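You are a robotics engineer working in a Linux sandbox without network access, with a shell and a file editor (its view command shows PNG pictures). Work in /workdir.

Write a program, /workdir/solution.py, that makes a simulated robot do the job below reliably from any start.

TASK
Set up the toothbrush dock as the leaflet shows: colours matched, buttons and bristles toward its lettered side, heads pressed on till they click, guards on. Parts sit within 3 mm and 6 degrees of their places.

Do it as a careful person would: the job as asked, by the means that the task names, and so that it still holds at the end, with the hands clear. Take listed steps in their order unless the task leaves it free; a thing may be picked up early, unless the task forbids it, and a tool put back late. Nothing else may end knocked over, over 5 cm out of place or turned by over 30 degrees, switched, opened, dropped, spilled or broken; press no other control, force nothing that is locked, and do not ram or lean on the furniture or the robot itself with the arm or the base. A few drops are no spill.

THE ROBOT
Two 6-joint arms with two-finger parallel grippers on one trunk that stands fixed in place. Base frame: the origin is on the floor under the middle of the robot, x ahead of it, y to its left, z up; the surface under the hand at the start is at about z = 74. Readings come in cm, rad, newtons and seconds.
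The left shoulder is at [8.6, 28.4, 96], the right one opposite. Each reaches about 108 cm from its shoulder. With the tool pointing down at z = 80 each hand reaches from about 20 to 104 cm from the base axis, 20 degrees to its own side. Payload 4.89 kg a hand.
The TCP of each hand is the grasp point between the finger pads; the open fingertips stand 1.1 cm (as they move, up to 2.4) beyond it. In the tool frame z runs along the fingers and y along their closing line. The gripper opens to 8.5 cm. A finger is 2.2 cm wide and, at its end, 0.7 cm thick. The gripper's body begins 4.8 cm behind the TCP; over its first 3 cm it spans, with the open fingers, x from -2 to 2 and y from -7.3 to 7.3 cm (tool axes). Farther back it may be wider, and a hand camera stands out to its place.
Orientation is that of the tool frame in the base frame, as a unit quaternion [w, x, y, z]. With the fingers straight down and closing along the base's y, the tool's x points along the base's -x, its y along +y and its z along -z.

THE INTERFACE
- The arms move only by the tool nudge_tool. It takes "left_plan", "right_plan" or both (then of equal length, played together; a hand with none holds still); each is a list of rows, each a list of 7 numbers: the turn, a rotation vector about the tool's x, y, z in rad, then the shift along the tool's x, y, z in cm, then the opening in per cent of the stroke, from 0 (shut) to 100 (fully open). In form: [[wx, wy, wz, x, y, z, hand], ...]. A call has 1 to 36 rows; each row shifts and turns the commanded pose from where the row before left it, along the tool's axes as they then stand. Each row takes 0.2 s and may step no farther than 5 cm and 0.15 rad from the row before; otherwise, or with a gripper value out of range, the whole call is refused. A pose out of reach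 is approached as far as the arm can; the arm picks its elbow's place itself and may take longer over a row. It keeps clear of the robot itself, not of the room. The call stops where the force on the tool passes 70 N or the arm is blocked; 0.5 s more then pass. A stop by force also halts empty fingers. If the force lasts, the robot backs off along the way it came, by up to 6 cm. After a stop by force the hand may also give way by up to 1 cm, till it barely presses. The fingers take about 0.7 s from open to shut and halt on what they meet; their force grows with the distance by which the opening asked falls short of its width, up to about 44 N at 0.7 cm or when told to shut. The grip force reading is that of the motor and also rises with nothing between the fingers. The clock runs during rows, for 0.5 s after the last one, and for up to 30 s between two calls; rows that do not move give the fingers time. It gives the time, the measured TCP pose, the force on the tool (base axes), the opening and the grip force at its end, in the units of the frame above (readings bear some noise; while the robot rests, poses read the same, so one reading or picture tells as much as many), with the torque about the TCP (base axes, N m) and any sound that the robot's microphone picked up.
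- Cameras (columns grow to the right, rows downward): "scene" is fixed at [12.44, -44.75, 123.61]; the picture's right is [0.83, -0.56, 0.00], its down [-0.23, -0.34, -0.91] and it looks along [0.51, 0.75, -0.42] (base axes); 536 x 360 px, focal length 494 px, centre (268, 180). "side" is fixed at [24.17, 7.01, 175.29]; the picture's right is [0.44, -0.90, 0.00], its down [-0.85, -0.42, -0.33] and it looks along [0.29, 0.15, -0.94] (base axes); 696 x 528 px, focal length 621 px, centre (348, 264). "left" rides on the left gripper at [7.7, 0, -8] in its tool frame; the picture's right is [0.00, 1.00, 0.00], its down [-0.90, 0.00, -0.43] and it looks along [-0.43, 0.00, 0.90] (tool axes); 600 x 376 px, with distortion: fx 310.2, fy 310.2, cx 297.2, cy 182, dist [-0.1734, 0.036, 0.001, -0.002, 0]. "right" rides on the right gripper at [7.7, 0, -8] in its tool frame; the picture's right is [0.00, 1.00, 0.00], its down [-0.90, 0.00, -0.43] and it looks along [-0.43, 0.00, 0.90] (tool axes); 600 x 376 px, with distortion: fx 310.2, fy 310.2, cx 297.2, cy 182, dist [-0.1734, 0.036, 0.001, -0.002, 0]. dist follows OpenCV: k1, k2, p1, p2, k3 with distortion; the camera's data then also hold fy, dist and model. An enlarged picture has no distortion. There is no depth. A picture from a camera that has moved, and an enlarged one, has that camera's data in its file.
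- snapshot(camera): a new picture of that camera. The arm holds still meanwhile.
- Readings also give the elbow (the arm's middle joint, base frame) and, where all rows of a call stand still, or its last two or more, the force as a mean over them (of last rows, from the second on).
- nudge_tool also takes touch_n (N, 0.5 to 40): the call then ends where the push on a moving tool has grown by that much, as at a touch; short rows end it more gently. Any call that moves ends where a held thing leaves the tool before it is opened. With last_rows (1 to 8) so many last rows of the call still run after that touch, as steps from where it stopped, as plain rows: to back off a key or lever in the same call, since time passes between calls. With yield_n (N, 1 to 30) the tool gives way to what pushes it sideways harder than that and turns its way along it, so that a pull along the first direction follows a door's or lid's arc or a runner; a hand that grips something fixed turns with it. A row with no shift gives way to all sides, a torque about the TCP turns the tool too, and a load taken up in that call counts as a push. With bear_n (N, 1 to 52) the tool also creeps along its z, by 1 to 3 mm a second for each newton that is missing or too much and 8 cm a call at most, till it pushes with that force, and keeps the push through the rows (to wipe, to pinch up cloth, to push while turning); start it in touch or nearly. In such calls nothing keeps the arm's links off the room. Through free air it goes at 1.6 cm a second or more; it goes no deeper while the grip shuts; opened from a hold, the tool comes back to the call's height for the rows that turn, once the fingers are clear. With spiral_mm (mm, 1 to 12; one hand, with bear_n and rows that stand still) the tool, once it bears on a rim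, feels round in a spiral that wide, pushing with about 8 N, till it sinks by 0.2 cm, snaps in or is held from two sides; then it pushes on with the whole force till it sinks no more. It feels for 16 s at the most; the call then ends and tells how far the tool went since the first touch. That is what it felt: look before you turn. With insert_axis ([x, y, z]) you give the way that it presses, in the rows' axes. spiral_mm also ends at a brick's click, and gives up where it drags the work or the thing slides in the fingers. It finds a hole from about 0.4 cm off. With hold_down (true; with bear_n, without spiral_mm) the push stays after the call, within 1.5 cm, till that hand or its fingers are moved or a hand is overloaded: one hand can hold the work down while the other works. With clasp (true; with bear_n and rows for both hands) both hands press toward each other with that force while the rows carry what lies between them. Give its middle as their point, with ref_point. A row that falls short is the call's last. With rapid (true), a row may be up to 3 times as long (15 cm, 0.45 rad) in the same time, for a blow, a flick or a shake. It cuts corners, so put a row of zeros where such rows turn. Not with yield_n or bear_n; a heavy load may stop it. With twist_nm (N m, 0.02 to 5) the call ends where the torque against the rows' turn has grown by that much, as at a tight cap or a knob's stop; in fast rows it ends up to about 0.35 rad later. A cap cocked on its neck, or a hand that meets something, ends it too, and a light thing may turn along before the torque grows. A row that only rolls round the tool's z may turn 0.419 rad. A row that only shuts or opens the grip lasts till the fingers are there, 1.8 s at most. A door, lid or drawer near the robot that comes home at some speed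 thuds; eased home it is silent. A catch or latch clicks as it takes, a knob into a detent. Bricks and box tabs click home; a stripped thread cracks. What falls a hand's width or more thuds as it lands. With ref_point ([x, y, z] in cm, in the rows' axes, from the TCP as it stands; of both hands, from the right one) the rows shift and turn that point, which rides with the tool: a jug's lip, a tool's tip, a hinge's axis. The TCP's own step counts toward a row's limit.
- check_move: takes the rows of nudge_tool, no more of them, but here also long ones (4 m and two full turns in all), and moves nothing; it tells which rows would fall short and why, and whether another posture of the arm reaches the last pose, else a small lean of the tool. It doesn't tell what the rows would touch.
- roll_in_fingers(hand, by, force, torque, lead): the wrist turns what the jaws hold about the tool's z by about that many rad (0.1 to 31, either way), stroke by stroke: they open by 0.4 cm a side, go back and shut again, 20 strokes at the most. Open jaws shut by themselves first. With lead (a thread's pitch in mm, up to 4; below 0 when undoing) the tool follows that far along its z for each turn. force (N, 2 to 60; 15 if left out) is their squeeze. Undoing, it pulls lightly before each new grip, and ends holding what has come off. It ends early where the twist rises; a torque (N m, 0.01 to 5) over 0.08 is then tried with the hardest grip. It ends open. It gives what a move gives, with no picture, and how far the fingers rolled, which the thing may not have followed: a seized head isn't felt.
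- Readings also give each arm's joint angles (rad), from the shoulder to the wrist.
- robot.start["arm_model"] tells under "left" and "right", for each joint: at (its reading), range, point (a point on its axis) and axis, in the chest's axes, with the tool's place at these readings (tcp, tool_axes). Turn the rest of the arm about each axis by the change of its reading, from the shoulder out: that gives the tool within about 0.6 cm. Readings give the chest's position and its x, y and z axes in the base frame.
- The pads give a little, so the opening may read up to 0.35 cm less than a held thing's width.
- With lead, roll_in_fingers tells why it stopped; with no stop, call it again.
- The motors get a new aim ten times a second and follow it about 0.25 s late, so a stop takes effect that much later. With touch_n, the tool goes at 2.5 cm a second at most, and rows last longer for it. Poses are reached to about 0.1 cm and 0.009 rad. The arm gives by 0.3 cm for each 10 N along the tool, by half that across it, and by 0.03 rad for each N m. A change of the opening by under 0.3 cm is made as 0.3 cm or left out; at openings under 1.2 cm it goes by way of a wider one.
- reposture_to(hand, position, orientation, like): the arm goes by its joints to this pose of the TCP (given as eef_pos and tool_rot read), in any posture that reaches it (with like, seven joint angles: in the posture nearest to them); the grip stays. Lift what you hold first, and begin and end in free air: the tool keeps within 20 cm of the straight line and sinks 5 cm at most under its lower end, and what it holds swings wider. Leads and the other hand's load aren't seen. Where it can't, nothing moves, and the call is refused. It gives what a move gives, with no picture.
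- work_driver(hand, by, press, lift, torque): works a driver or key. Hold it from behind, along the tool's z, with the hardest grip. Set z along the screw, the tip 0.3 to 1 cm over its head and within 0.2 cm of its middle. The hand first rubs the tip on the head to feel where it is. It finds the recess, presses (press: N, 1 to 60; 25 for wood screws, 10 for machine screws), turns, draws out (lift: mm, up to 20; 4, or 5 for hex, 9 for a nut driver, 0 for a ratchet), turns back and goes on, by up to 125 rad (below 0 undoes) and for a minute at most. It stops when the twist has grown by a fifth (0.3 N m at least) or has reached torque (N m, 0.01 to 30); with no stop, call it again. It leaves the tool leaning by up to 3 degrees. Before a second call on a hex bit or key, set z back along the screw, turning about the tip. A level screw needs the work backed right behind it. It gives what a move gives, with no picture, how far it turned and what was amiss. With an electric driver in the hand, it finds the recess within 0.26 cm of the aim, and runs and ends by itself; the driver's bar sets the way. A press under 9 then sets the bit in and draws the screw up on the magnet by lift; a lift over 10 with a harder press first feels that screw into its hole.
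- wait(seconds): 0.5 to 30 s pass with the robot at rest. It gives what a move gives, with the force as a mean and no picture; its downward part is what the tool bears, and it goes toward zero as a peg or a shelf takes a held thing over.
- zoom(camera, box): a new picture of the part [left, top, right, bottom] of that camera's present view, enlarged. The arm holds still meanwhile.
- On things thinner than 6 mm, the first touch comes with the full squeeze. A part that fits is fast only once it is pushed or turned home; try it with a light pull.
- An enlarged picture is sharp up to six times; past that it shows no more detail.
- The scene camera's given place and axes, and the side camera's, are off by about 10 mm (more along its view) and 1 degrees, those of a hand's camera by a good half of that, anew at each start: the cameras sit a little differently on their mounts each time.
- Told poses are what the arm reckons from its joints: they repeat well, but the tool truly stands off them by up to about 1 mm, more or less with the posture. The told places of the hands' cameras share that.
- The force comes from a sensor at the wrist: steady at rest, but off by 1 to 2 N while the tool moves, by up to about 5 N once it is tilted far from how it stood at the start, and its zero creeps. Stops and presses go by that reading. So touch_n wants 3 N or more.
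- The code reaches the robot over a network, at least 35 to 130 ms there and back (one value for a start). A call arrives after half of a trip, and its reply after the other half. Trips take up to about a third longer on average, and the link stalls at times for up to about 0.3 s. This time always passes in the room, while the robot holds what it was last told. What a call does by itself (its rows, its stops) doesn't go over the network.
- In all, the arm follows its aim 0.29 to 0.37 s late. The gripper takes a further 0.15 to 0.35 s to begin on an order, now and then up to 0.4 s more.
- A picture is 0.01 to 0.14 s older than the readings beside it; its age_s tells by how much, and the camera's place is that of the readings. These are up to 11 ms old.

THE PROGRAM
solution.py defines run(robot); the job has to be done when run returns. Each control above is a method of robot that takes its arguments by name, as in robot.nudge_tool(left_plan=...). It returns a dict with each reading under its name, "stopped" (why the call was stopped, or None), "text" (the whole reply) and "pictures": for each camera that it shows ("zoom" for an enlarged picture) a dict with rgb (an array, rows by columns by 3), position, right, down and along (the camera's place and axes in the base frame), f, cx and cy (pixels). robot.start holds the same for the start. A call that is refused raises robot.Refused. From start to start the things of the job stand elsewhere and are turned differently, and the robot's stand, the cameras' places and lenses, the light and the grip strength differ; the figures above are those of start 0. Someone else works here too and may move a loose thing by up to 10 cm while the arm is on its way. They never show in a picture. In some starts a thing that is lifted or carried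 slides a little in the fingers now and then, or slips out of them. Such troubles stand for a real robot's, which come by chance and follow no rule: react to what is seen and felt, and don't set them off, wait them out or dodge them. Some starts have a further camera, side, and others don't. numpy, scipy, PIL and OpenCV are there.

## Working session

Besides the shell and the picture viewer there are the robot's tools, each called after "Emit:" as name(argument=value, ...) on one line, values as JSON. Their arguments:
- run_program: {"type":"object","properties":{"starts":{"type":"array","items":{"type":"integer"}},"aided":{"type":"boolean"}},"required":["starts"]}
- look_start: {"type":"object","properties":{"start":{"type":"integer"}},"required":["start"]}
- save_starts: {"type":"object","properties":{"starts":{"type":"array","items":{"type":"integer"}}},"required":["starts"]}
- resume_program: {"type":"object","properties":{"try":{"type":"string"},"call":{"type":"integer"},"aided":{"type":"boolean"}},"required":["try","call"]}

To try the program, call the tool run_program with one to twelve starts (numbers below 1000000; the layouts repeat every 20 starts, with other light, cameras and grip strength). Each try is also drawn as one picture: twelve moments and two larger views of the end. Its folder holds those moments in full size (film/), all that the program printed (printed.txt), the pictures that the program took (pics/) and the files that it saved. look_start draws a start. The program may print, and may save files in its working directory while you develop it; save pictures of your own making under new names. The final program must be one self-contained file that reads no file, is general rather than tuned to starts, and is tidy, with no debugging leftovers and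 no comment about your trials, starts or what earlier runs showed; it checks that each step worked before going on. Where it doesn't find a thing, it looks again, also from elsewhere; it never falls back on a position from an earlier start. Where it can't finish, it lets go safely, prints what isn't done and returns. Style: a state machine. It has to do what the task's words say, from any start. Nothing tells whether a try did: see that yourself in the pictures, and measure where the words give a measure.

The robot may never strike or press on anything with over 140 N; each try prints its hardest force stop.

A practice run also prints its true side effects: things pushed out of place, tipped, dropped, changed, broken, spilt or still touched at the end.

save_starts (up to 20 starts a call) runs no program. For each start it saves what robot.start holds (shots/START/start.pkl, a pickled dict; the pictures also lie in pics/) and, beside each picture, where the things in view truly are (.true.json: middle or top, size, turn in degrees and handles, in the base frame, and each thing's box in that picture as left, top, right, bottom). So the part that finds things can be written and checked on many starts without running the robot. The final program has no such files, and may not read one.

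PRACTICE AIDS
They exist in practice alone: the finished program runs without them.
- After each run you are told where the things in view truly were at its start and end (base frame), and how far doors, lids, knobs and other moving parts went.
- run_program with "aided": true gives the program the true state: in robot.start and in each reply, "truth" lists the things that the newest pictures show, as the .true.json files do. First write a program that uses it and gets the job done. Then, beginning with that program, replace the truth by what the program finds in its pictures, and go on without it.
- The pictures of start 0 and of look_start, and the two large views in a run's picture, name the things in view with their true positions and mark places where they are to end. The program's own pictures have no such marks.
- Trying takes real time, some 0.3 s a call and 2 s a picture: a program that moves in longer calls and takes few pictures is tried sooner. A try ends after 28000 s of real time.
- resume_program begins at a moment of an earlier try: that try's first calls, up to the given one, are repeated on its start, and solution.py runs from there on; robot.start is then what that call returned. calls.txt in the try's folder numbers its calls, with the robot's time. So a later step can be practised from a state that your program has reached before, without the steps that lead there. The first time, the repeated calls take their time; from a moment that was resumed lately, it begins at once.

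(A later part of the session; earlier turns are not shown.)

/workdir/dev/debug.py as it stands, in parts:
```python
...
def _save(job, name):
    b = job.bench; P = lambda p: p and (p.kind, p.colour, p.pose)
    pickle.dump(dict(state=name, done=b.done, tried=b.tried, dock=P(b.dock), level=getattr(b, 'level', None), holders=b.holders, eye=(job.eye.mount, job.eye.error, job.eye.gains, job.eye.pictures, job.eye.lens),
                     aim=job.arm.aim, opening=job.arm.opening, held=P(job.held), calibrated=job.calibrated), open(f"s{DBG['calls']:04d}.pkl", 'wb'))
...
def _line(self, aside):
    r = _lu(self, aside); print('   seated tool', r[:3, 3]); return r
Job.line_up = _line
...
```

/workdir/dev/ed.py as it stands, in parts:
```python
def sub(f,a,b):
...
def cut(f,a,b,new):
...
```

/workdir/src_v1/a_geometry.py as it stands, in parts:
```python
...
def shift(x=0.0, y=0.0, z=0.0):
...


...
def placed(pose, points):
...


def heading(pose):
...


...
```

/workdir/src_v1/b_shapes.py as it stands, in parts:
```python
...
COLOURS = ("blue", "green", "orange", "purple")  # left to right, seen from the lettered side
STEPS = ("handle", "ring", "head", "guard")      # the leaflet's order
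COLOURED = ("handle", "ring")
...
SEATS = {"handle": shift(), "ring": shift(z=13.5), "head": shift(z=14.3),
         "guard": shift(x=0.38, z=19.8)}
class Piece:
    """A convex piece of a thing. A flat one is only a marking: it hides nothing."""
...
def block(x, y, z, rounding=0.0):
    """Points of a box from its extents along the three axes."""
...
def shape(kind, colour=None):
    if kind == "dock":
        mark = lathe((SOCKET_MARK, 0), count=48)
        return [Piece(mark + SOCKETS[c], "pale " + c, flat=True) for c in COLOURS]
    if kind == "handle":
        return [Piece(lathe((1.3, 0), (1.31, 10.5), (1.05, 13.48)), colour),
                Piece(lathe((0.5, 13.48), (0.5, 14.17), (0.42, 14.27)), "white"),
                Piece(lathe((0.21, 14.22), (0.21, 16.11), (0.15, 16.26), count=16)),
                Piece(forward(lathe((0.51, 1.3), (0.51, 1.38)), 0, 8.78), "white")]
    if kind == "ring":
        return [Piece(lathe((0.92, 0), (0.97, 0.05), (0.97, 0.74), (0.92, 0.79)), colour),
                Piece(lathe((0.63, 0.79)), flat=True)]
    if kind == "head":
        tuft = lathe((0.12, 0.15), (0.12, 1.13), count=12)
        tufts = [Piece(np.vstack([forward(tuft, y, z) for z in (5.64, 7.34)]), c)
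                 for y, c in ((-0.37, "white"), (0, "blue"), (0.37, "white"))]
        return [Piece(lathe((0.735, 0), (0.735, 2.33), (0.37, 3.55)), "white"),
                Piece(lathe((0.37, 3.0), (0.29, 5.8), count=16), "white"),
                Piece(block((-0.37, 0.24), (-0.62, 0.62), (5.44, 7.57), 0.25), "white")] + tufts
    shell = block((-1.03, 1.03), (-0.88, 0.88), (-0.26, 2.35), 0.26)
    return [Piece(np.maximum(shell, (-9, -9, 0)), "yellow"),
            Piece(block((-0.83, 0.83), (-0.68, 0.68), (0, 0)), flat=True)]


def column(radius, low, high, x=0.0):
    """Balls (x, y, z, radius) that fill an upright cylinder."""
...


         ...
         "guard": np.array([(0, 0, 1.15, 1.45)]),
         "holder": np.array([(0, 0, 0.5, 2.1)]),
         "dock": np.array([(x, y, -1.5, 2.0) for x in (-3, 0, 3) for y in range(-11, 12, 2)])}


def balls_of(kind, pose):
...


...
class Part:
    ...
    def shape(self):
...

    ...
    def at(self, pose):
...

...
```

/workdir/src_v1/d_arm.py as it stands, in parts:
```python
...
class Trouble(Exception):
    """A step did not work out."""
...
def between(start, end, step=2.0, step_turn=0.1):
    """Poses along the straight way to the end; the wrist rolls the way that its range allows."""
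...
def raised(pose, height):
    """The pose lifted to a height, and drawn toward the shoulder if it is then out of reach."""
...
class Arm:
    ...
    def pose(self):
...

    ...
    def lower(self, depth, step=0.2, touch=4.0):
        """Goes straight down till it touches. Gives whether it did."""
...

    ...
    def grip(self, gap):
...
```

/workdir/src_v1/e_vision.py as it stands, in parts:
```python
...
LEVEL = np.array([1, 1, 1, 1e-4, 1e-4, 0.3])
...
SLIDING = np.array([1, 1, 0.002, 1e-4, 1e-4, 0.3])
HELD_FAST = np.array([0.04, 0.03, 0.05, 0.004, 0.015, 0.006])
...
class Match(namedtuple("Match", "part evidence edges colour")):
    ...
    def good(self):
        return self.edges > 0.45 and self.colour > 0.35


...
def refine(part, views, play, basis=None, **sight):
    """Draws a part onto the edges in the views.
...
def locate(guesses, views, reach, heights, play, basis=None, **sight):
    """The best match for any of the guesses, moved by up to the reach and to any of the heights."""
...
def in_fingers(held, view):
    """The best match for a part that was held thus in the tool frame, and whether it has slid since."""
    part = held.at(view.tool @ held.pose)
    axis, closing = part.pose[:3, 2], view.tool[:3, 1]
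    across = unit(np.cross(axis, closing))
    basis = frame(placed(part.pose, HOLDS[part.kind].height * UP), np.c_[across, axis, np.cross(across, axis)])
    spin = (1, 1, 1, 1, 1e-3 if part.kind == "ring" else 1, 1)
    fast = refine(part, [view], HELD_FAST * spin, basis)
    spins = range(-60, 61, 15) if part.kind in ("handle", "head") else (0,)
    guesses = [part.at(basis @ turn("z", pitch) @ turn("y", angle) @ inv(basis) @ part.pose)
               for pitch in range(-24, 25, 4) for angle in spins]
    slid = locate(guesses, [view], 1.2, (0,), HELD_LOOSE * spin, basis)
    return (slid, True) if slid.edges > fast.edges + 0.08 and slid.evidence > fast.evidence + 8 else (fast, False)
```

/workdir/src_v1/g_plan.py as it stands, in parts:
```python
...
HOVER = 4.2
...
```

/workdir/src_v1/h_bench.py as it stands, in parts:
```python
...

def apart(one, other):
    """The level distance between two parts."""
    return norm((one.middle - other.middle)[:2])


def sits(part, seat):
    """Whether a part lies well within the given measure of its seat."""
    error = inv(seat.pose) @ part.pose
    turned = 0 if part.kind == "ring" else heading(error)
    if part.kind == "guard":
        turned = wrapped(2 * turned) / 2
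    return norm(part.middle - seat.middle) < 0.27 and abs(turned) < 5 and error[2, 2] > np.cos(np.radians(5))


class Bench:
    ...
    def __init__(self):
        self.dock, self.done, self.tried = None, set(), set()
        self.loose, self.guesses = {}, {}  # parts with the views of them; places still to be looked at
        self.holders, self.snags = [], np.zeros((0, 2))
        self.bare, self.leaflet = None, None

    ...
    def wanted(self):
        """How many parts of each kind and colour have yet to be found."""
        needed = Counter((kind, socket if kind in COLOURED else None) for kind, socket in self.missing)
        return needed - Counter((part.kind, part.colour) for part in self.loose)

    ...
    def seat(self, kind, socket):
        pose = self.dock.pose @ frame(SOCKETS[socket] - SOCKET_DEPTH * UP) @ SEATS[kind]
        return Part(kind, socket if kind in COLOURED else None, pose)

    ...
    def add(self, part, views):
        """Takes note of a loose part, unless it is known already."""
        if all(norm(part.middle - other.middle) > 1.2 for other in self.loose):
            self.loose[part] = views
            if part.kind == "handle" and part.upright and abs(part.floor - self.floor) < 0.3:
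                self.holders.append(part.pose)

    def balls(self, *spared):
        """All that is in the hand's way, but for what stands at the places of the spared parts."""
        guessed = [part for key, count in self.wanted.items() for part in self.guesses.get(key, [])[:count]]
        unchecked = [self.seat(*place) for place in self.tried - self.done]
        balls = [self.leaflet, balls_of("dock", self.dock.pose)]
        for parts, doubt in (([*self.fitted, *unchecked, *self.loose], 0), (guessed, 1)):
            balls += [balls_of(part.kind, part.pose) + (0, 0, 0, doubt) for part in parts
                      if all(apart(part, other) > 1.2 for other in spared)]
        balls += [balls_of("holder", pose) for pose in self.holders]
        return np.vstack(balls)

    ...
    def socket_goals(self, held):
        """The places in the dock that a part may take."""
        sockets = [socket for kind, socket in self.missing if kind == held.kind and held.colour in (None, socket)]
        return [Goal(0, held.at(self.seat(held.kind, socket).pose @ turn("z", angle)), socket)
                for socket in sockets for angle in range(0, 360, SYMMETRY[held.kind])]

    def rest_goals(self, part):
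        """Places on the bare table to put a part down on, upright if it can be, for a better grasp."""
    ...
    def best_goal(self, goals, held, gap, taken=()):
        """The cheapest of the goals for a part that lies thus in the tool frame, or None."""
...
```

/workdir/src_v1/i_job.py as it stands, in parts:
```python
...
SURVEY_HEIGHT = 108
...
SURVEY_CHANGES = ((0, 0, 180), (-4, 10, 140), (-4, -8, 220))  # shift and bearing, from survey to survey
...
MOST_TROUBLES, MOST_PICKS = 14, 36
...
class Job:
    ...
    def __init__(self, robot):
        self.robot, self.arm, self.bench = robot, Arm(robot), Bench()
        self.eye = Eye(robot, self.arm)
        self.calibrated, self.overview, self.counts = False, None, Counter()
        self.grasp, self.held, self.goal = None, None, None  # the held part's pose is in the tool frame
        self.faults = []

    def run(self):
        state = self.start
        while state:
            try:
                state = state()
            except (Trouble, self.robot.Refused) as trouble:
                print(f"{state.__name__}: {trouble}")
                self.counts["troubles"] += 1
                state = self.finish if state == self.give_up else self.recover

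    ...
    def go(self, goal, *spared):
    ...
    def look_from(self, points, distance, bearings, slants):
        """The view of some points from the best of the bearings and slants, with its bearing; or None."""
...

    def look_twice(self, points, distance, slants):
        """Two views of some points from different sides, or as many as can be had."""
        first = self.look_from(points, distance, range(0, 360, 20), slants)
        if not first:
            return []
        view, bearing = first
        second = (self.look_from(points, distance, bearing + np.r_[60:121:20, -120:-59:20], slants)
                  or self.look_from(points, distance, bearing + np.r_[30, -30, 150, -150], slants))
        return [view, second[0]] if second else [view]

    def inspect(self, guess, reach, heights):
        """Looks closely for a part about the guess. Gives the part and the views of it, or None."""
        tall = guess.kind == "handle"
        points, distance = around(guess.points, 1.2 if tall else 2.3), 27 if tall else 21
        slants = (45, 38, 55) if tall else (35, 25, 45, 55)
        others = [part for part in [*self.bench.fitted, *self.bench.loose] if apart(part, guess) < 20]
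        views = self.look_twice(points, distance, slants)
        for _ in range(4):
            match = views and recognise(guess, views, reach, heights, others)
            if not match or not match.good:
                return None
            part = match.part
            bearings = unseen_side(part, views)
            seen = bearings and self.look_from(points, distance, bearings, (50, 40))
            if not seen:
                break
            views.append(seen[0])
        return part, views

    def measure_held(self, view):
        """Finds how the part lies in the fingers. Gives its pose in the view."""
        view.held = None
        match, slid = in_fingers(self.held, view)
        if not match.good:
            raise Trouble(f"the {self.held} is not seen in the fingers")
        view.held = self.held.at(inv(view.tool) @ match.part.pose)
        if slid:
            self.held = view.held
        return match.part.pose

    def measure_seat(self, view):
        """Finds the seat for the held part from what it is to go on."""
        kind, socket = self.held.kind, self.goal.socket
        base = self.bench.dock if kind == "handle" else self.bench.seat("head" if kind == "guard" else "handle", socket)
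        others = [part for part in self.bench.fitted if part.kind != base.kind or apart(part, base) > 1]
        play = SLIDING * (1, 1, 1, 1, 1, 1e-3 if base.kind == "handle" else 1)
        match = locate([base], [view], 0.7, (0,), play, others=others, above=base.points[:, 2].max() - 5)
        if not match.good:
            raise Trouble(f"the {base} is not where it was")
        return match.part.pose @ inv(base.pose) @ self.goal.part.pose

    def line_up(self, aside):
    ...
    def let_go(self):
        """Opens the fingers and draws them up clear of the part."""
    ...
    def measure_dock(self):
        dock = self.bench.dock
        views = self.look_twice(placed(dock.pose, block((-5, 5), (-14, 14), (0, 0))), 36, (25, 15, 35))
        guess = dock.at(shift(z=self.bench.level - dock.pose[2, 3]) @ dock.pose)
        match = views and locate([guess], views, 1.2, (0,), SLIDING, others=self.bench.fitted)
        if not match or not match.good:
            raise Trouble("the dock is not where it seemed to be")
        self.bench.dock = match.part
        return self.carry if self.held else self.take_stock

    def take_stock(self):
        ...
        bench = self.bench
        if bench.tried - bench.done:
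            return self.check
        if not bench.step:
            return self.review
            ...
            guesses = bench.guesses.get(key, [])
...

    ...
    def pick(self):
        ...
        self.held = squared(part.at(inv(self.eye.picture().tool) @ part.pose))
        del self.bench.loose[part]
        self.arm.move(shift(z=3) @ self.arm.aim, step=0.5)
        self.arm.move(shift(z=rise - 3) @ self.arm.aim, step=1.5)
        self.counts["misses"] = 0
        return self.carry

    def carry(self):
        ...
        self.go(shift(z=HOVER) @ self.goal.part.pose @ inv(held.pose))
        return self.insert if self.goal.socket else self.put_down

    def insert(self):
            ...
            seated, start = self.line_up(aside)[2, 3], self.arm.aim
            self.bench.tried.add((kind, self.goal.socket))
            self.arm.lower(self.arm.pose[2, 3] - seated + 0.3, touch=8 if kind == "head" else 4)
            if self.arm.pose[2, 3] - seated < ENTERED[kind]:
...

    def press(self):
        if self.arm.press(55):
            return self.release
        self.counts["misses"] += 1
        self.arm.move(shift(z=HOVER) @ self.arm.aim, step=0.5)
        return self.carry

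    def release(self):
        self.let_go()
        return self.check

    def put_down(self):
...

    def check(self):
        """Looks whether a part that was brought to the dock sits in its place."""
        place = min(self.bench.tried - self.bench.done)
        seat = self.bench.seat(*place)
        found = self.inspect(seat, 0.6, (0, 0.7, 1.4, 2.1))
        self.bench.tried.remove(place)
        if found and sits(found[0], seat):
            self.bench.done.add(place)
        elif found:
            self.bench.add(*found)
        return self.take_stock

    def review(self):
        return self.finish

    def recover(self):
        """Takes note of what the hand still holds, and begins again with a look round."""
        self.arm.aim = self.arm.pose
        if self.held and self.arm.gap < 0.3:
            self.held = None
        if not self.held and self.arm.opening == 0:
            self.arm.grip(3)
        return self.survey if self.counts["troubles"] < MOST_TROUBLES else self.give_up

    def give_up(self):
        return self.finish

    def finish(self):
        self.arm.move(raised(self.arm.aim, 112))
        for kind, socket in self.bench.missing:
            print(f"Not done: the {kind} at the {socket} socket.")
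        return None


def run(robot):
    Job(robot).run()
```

View /workdir/m.png

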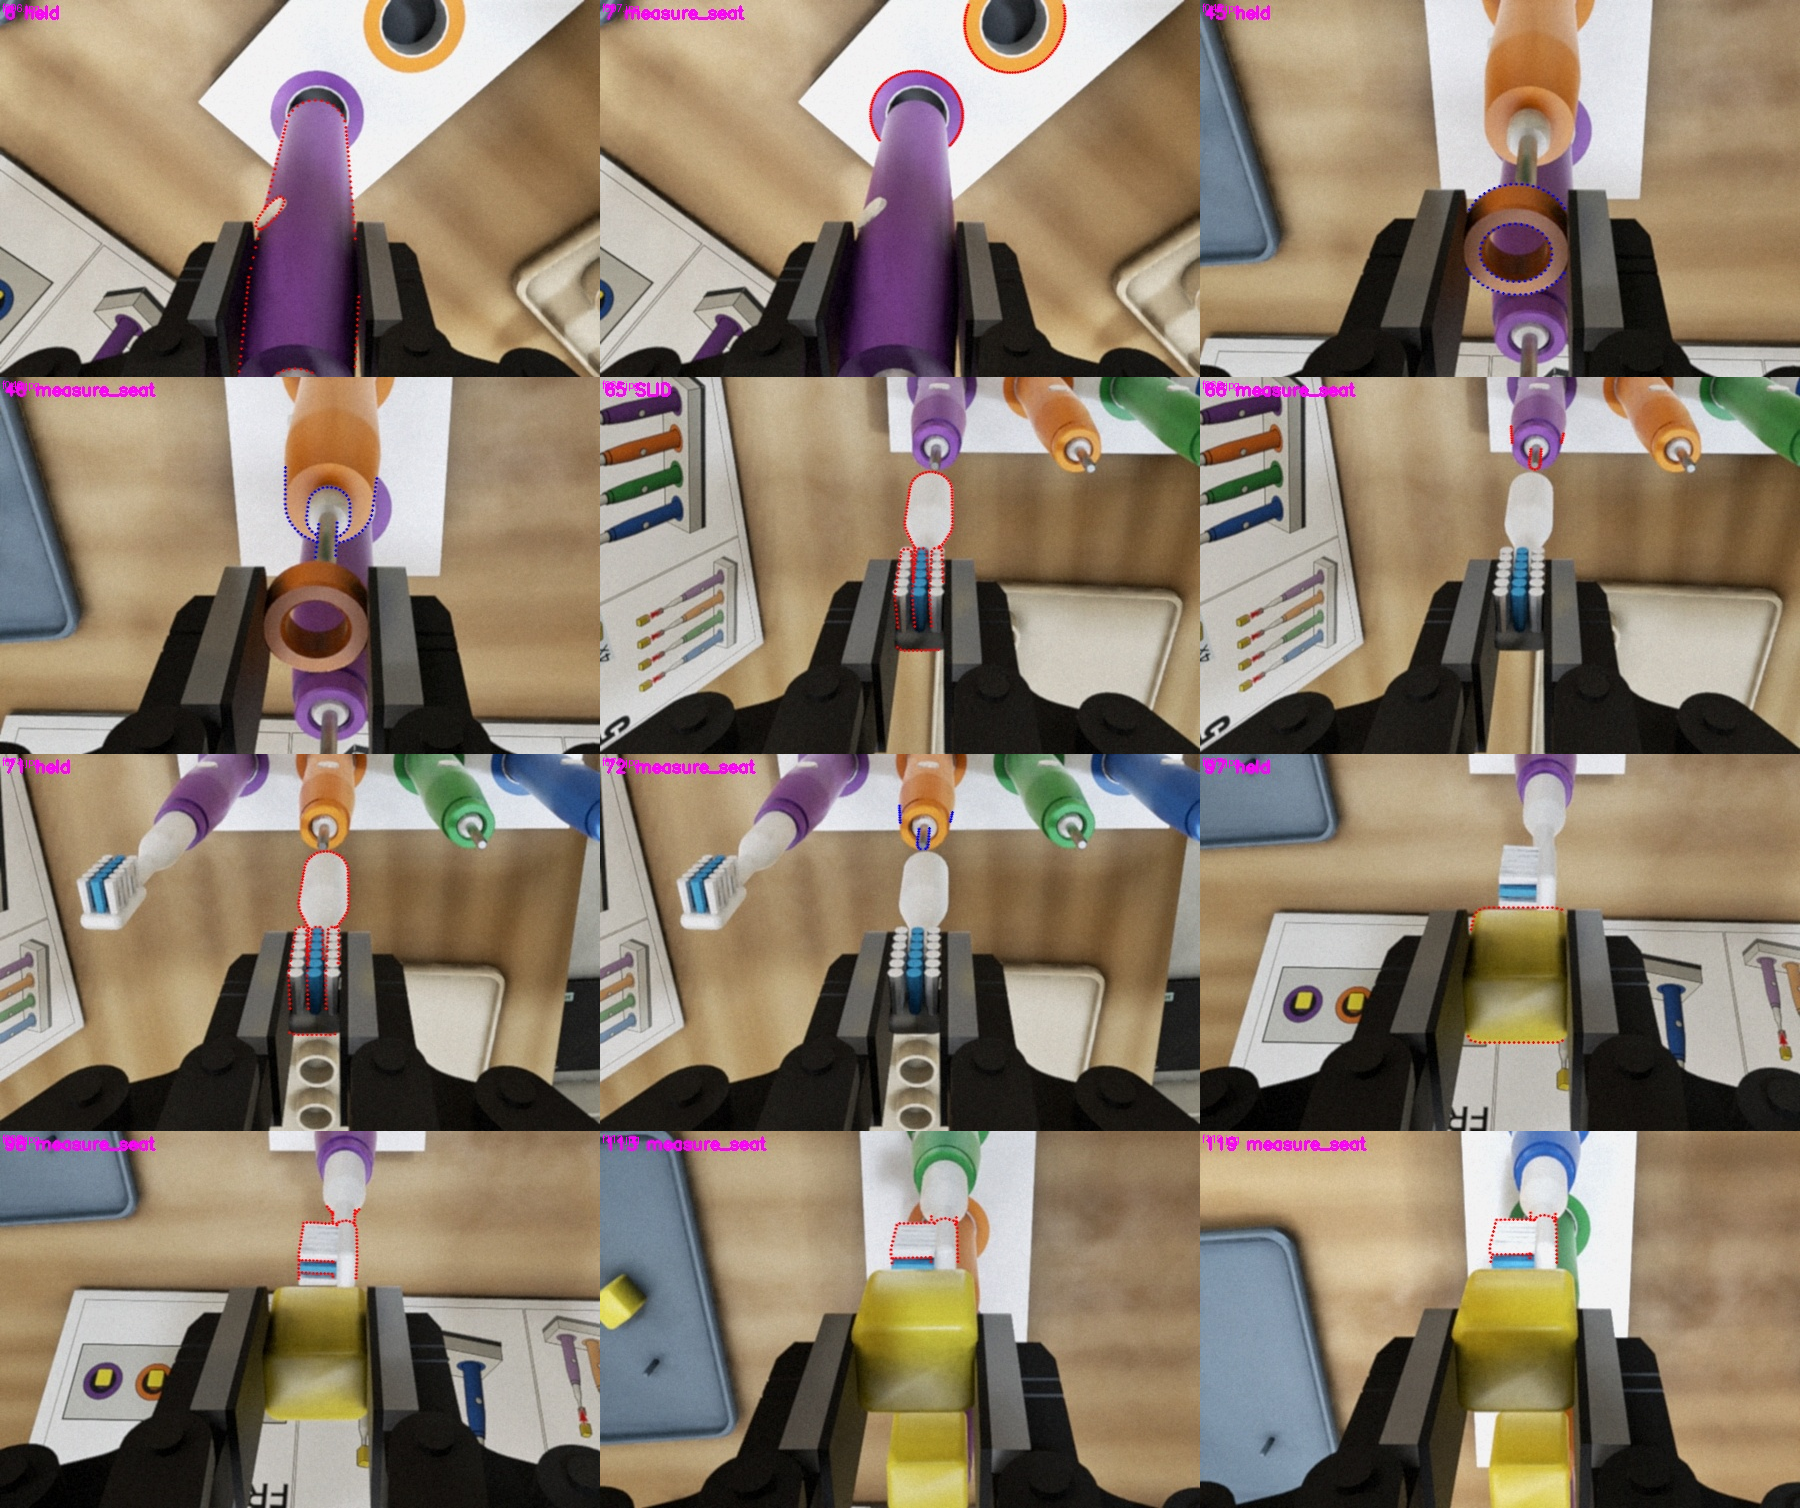

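```bash
cd /workdir && python3 - <<'E'
exec(open('/workdir/dev/ed.py').read())
V='src/e_vision.py'; J='src/i_job.py'; B='src/h_bench.py'; S='src/b_shapes.py'
sub(S,'''    if kind == "head":
        tuft''','''    if kind == "ringed handle":
        return shape("handle", colour) + [Piece(placed(SEATS["ring"], piece.points), piece.colour, piece.planes is None)
                                          for piece in shape("ring", colour)]
    if kind == "head":
        tuft''')
sub(S,'''         "holder": np.array([(0, 0, 0.5, 2.1)]),
''','''         "holder": np.array([(0, 0, 0.5, 2.1)]),
         "peg": np.array(column(0.3, 0.3, 2.0)),
''')
sub(V,'self.edges > 0.45 and self.colour > 0.35','self.edges > 0.42 and self.colour > 0.28')
sub(V,'''    spin = (1, 1, 1, 1, 1e-3 if part.kind == "ring" else 1, 1)
    fast = refine(part, [view], HELD_FAST * spin, basis)
    spins = range(-60, 61, 15) if part.kind in ("handle", "head") else (0,)
''','''    may_roll = part.kind == "handle" or part.kind == "head" and abs(held.pose[1, 1]) < 0.99
    spin, spins = ((1,) * 6, range(-60, 61, 15)) if may_roll else ((1, 1, 1, 1, 1e-3, 1), (0,))
    fast = refine(part, [view], HELD_FAST * spin, basis)
''')
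# bench
sub(B,'self.holders, self.snags','self.stands, self.snags')
sub(B,'''            if part.kind == "handle" and part.upright and abs(part.floor - self.floor) < 0.3:
                self.holders.append(part.pose)
''','''            if part.kind in STANDS and part.upright and abs(part.floor - self.floor) < 0.3:
                self.stands.append(balls_of(STANDS[part.kind], part.pose))
        self.tried = {place for place in self.tried if self.wanted[sort_of(*place)]}
''')
sub(B,'''        balls += [balls_of("holder", pose) for pose in self.holders]
        return np.vstack(balls)''','''        return np.vstack(balls + self.stands)''')
sub(B,'''

def apart(''','''STANDS = {"handle": "holder", "head": "peg"}  # what these parts stand on in their trays


def sort_of(kind, socket):
    """The kind and colour of the part that belongs at a socket."""
    return kind, socket if kind in COLOURED else None


def apart(''')
sub(B,'Counter((kind, socket if kind in COLOURED else None) for kind, socket in self.missing)','Counter(sort_of(*place) for place in self.missing)')
sub(B,'return Part(kind, socket if kind in COLOURED else None, pose)','return Part(*sort_of(kind, socket), pose)')
sub(B,'for place in self.tried - self.done]','for place in self.tried]')
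sub(B,'''        self.dock, self.done, self.tried = None, set(), set()
''','''        self.dock = None
        self.done, self.tried = set(), set()  # places (kind, socket) that are filled, or perhaps filled
''')
sub(B,'''        sockets = [socket for kind, socket in self.missing if kind == held.kind and held.colour in (None, socket)]
''','''        sockets = [socket for kind, socket in self.missing
                   if sort_of(kind, socket) == (held.kind, held.colour) and (kind, socket) not in self.tried]
''')
sub(B,'''def sits(part, seat):
    """Whether a part lies well within the given measure of its seat."""''','''def sits(part, seat, shifted=0.27, angle=4.5):
    """Whether a part lies within this distance and angle of its seat."""''')
sub(B,'''norm(part.middle - seat.middle) < 0.27 and abs(turned) < 5 and error[2, 2] > np.cos(np.radians(5))''','''norm(part.middle - seat.middle) < shifted and abs(turned) < angle and error[2, 2] > np.cos(np.radians(angle))''')
# job
cut(J,'    def look_twice(','        if not first:','''    def look_twice(self, points, distance, slants, bearing=None):
        """Two views of some points from different sides; the first from about the bearing, if it can be."""
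        if bearing is None:
            bearing = SURVEY_CHANGES[(self.counts["surveys"] - 1) % len(SURVEY_CHANGES)][2]
        first = (self.look_from(points, distance, bearing + np.r_[-40:41:20], slants)
                 or self.look_from(points, distance, bearing + np.r_[60:301:20], slants))
''')
sub(J,'def inspect(self, guess, reach, heights):','def inspect(self, guess, reach, heights, bearing=None):')
sub(J,'views = self.look_twice(points, distance, slants)','views = self.look_twice(points, distance, slants, bearing)')
cut(J,'        base = self.bench.dock if','        if not match.good:\n            raise Trouble(f"the {base}','''        base = self.bench.dock if kind == "handle" else self.bench.seat("head" if kind == "guard" else "handle", socket)
        others = [part for part in self.bench.fitted if apart(part, self.goal.part) > 1]
        if kind == "head":
            base.kind = "ringed handle"
        play = SLIDING * (1, 1, 1, 1, 1, 1e-3 if kind in ("ring", "head") else 0.02)
        above = self.goal.part.floor - (3 if kind in ("ring", "head") else 5.3)
        match = locate([base], [view], 0.7, (0,), play, others=others, above=above)
''')
sub(J,'return self.carry if self.held else self.take_stock','return self.carry if self.held else self.check')
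sub(J,'''        if bench.tried - bench.done:
            return self.check
''','')
sub(J,'''            self.bench.tried.add((kind, self.goal.socket))
''','')
sub(J,'''    def release(self):
        self.let_go()
''','''    def release(self):
        self.bench.tried.add((self.held.kind, self.goal.socket))
        self.let_go()
''')
sub(J,'''        if self.arm.press(55):
            return self.release
''','''        if self.arm.press(55):
            self.clicked.add(("head", self.goal.socket))
            return self.release
''')
sub(J,"        self.faults = []\n","        self.clicked, self.faults = set(), []\n")
cut(J,'    def check(self):','def run(robot)','''    def check(self):
        """Looks whether the parts that were brought to the dock sit in their places."""
        bench = self.bench
        for place in sorted(bench.tried):
            seat = bench.seat(*place)
            found = self.inspect(seat, 0.6, (0, 0.7, 1.4, 2.1), heading(seat.pose) if seat.kind == "handle" else None)
            if found:
                bench.tried.discard(place)
                if sits(found[0], seat) or place in self.clicked:
                    bench.done.add(place)
                else:
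                    bench.add(*found)
        return self.take_stock

    def review(self):
        """Looks over the finished brushes, since work on one part may have moved another."""
        bench, self.faults = self.bench, []
        self.counts["reviews"] += 1
        for socket in COLOURS:
            seats = [bench.seat(kind, socket) for kind in STEPS]
            upper = placed(seats[0].pose, block((-1.5, 1.5), (-1.5, 1.5), (7.5, 22.7)))
            views = self.look_twice(upper, 26, (50, 42, 58), heading(bench.dock.pose))
            for seat in seats if views else []:
                others = [part for part in bench.fitted if part.kind != seat.kind or apart(part, seat) > 1]
                play = LEVEL * (1, 1, 1, 1, 1, 1e-3 if seat.kind in ("ring", "head") else 1)
                match = locate([seat], views, 0.4, (0,), play, others=others, above=bench.dock.pose[2, 3])
                if not (match.good and sits(match.part, seat, 0.3, 6)):
                    self.faults.append((seat.kind, socket))
        if self.counts["reviews"] == 1 and any(kind == "guard" for kind, _ in self.faults):
            bench.tried = {place for place in self.faults if place[0] == "guard"}
            bench.done -= bench.tried
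            return self.check
        return self.finish

    def recover(self):
        """Takes note of what the hand still holds, and begins again with a look round."""
        self.arm.aim = self.arm.pose
        if self.held and self.arm.gap < 0.3:
            if self.goal and self.goal.socket:
                self.bench.tried.add((self.held.kind, self.goal.socket))
            self.held = None
        if not self.held and self.arm.opening == 0:
            self.arm.grip(3)
        return self.survey if self.counts["troubles"] < MOST_TROUBLES else self.give_up

    def give_up(self):
        """Sets down whatever the hand holds."""
        if self.held:
            lying = self.held.at(self.arm.pose @ self.held.pose)
            goal = self.bench.best_goal(self.bench.rest_goals(lying), self.held, self.grasp.gap)
            if goal:
                self.go(shift(z=HOVER) @ goal.part.pose @ inv(self.held.pose))
            if self.arm.lower(self.held.at(self.arm.pose @ self.held.pose).floor - self.bench.table + 0.6):
                self.let_go()
        return self.finish

    def finish(self):
        """Takes the hand clear and tells what is not done."""
        for kind, socket in sorted({*self.bench.missing, *self.faults}):
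            print(f"Not done: the {kind} at the {socket} socket is not in its place.")
        self.arm.play(between(self.arm.aim, raised(self.arm.aim, SURVEY_HEIGHT + 4), 3))
        return None


''')
sub(J,'state = self.finish if state == self.give_up else self.recover','state = {self.give_up: self.finish, self.finish: None}.get(state, self.recover)')
sub(J,'''        self.counts["misses"] = 0
''','''        self.counts["misses"] = 0
''')
sub(J,'''        del self.bench.loose[part]
''','''        self.goal = None
        del self.bench.loose[part]
''')
sub('dev/debug.py','holders=b.holders','stands=b.stands')
E
./build.sh dev/debug.py && cat > dev/s.py <<'E'
import sys,glob,re
# short summary of runs: s.py 015 [pattern]
for r in sorted(glob.glob(f'/workdir/runs/{sys.argv[1]}*')):
    L=open(r+'/printed.txt').read().split('\n'); st=[l for l in L if l.startswith('[')]
    cnt=lambda n:sum(l.endswith('] '+n) for l in st)
    print('==',r.split('/')[-1],st[-1] if st else '','picks',cnt('pick'),'surveys',cnt('survey'),'lineups',sum('seated tool' in l for l in L))
    for i,l in enumerate(L):
        if l and not l.startswith(('[',' ')) or 'BAD' in l or 'SLID' in l or ('heard' in l and 'snap' not in l) or l.endswith(('put_down','give_up')) or ('stop' in l and 'as much as' not in l) or l.startswith('  File'):
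            print('  ',i,re.sub(r'\s+',' ',l)[:165])
E
```

```text
(no output)
```

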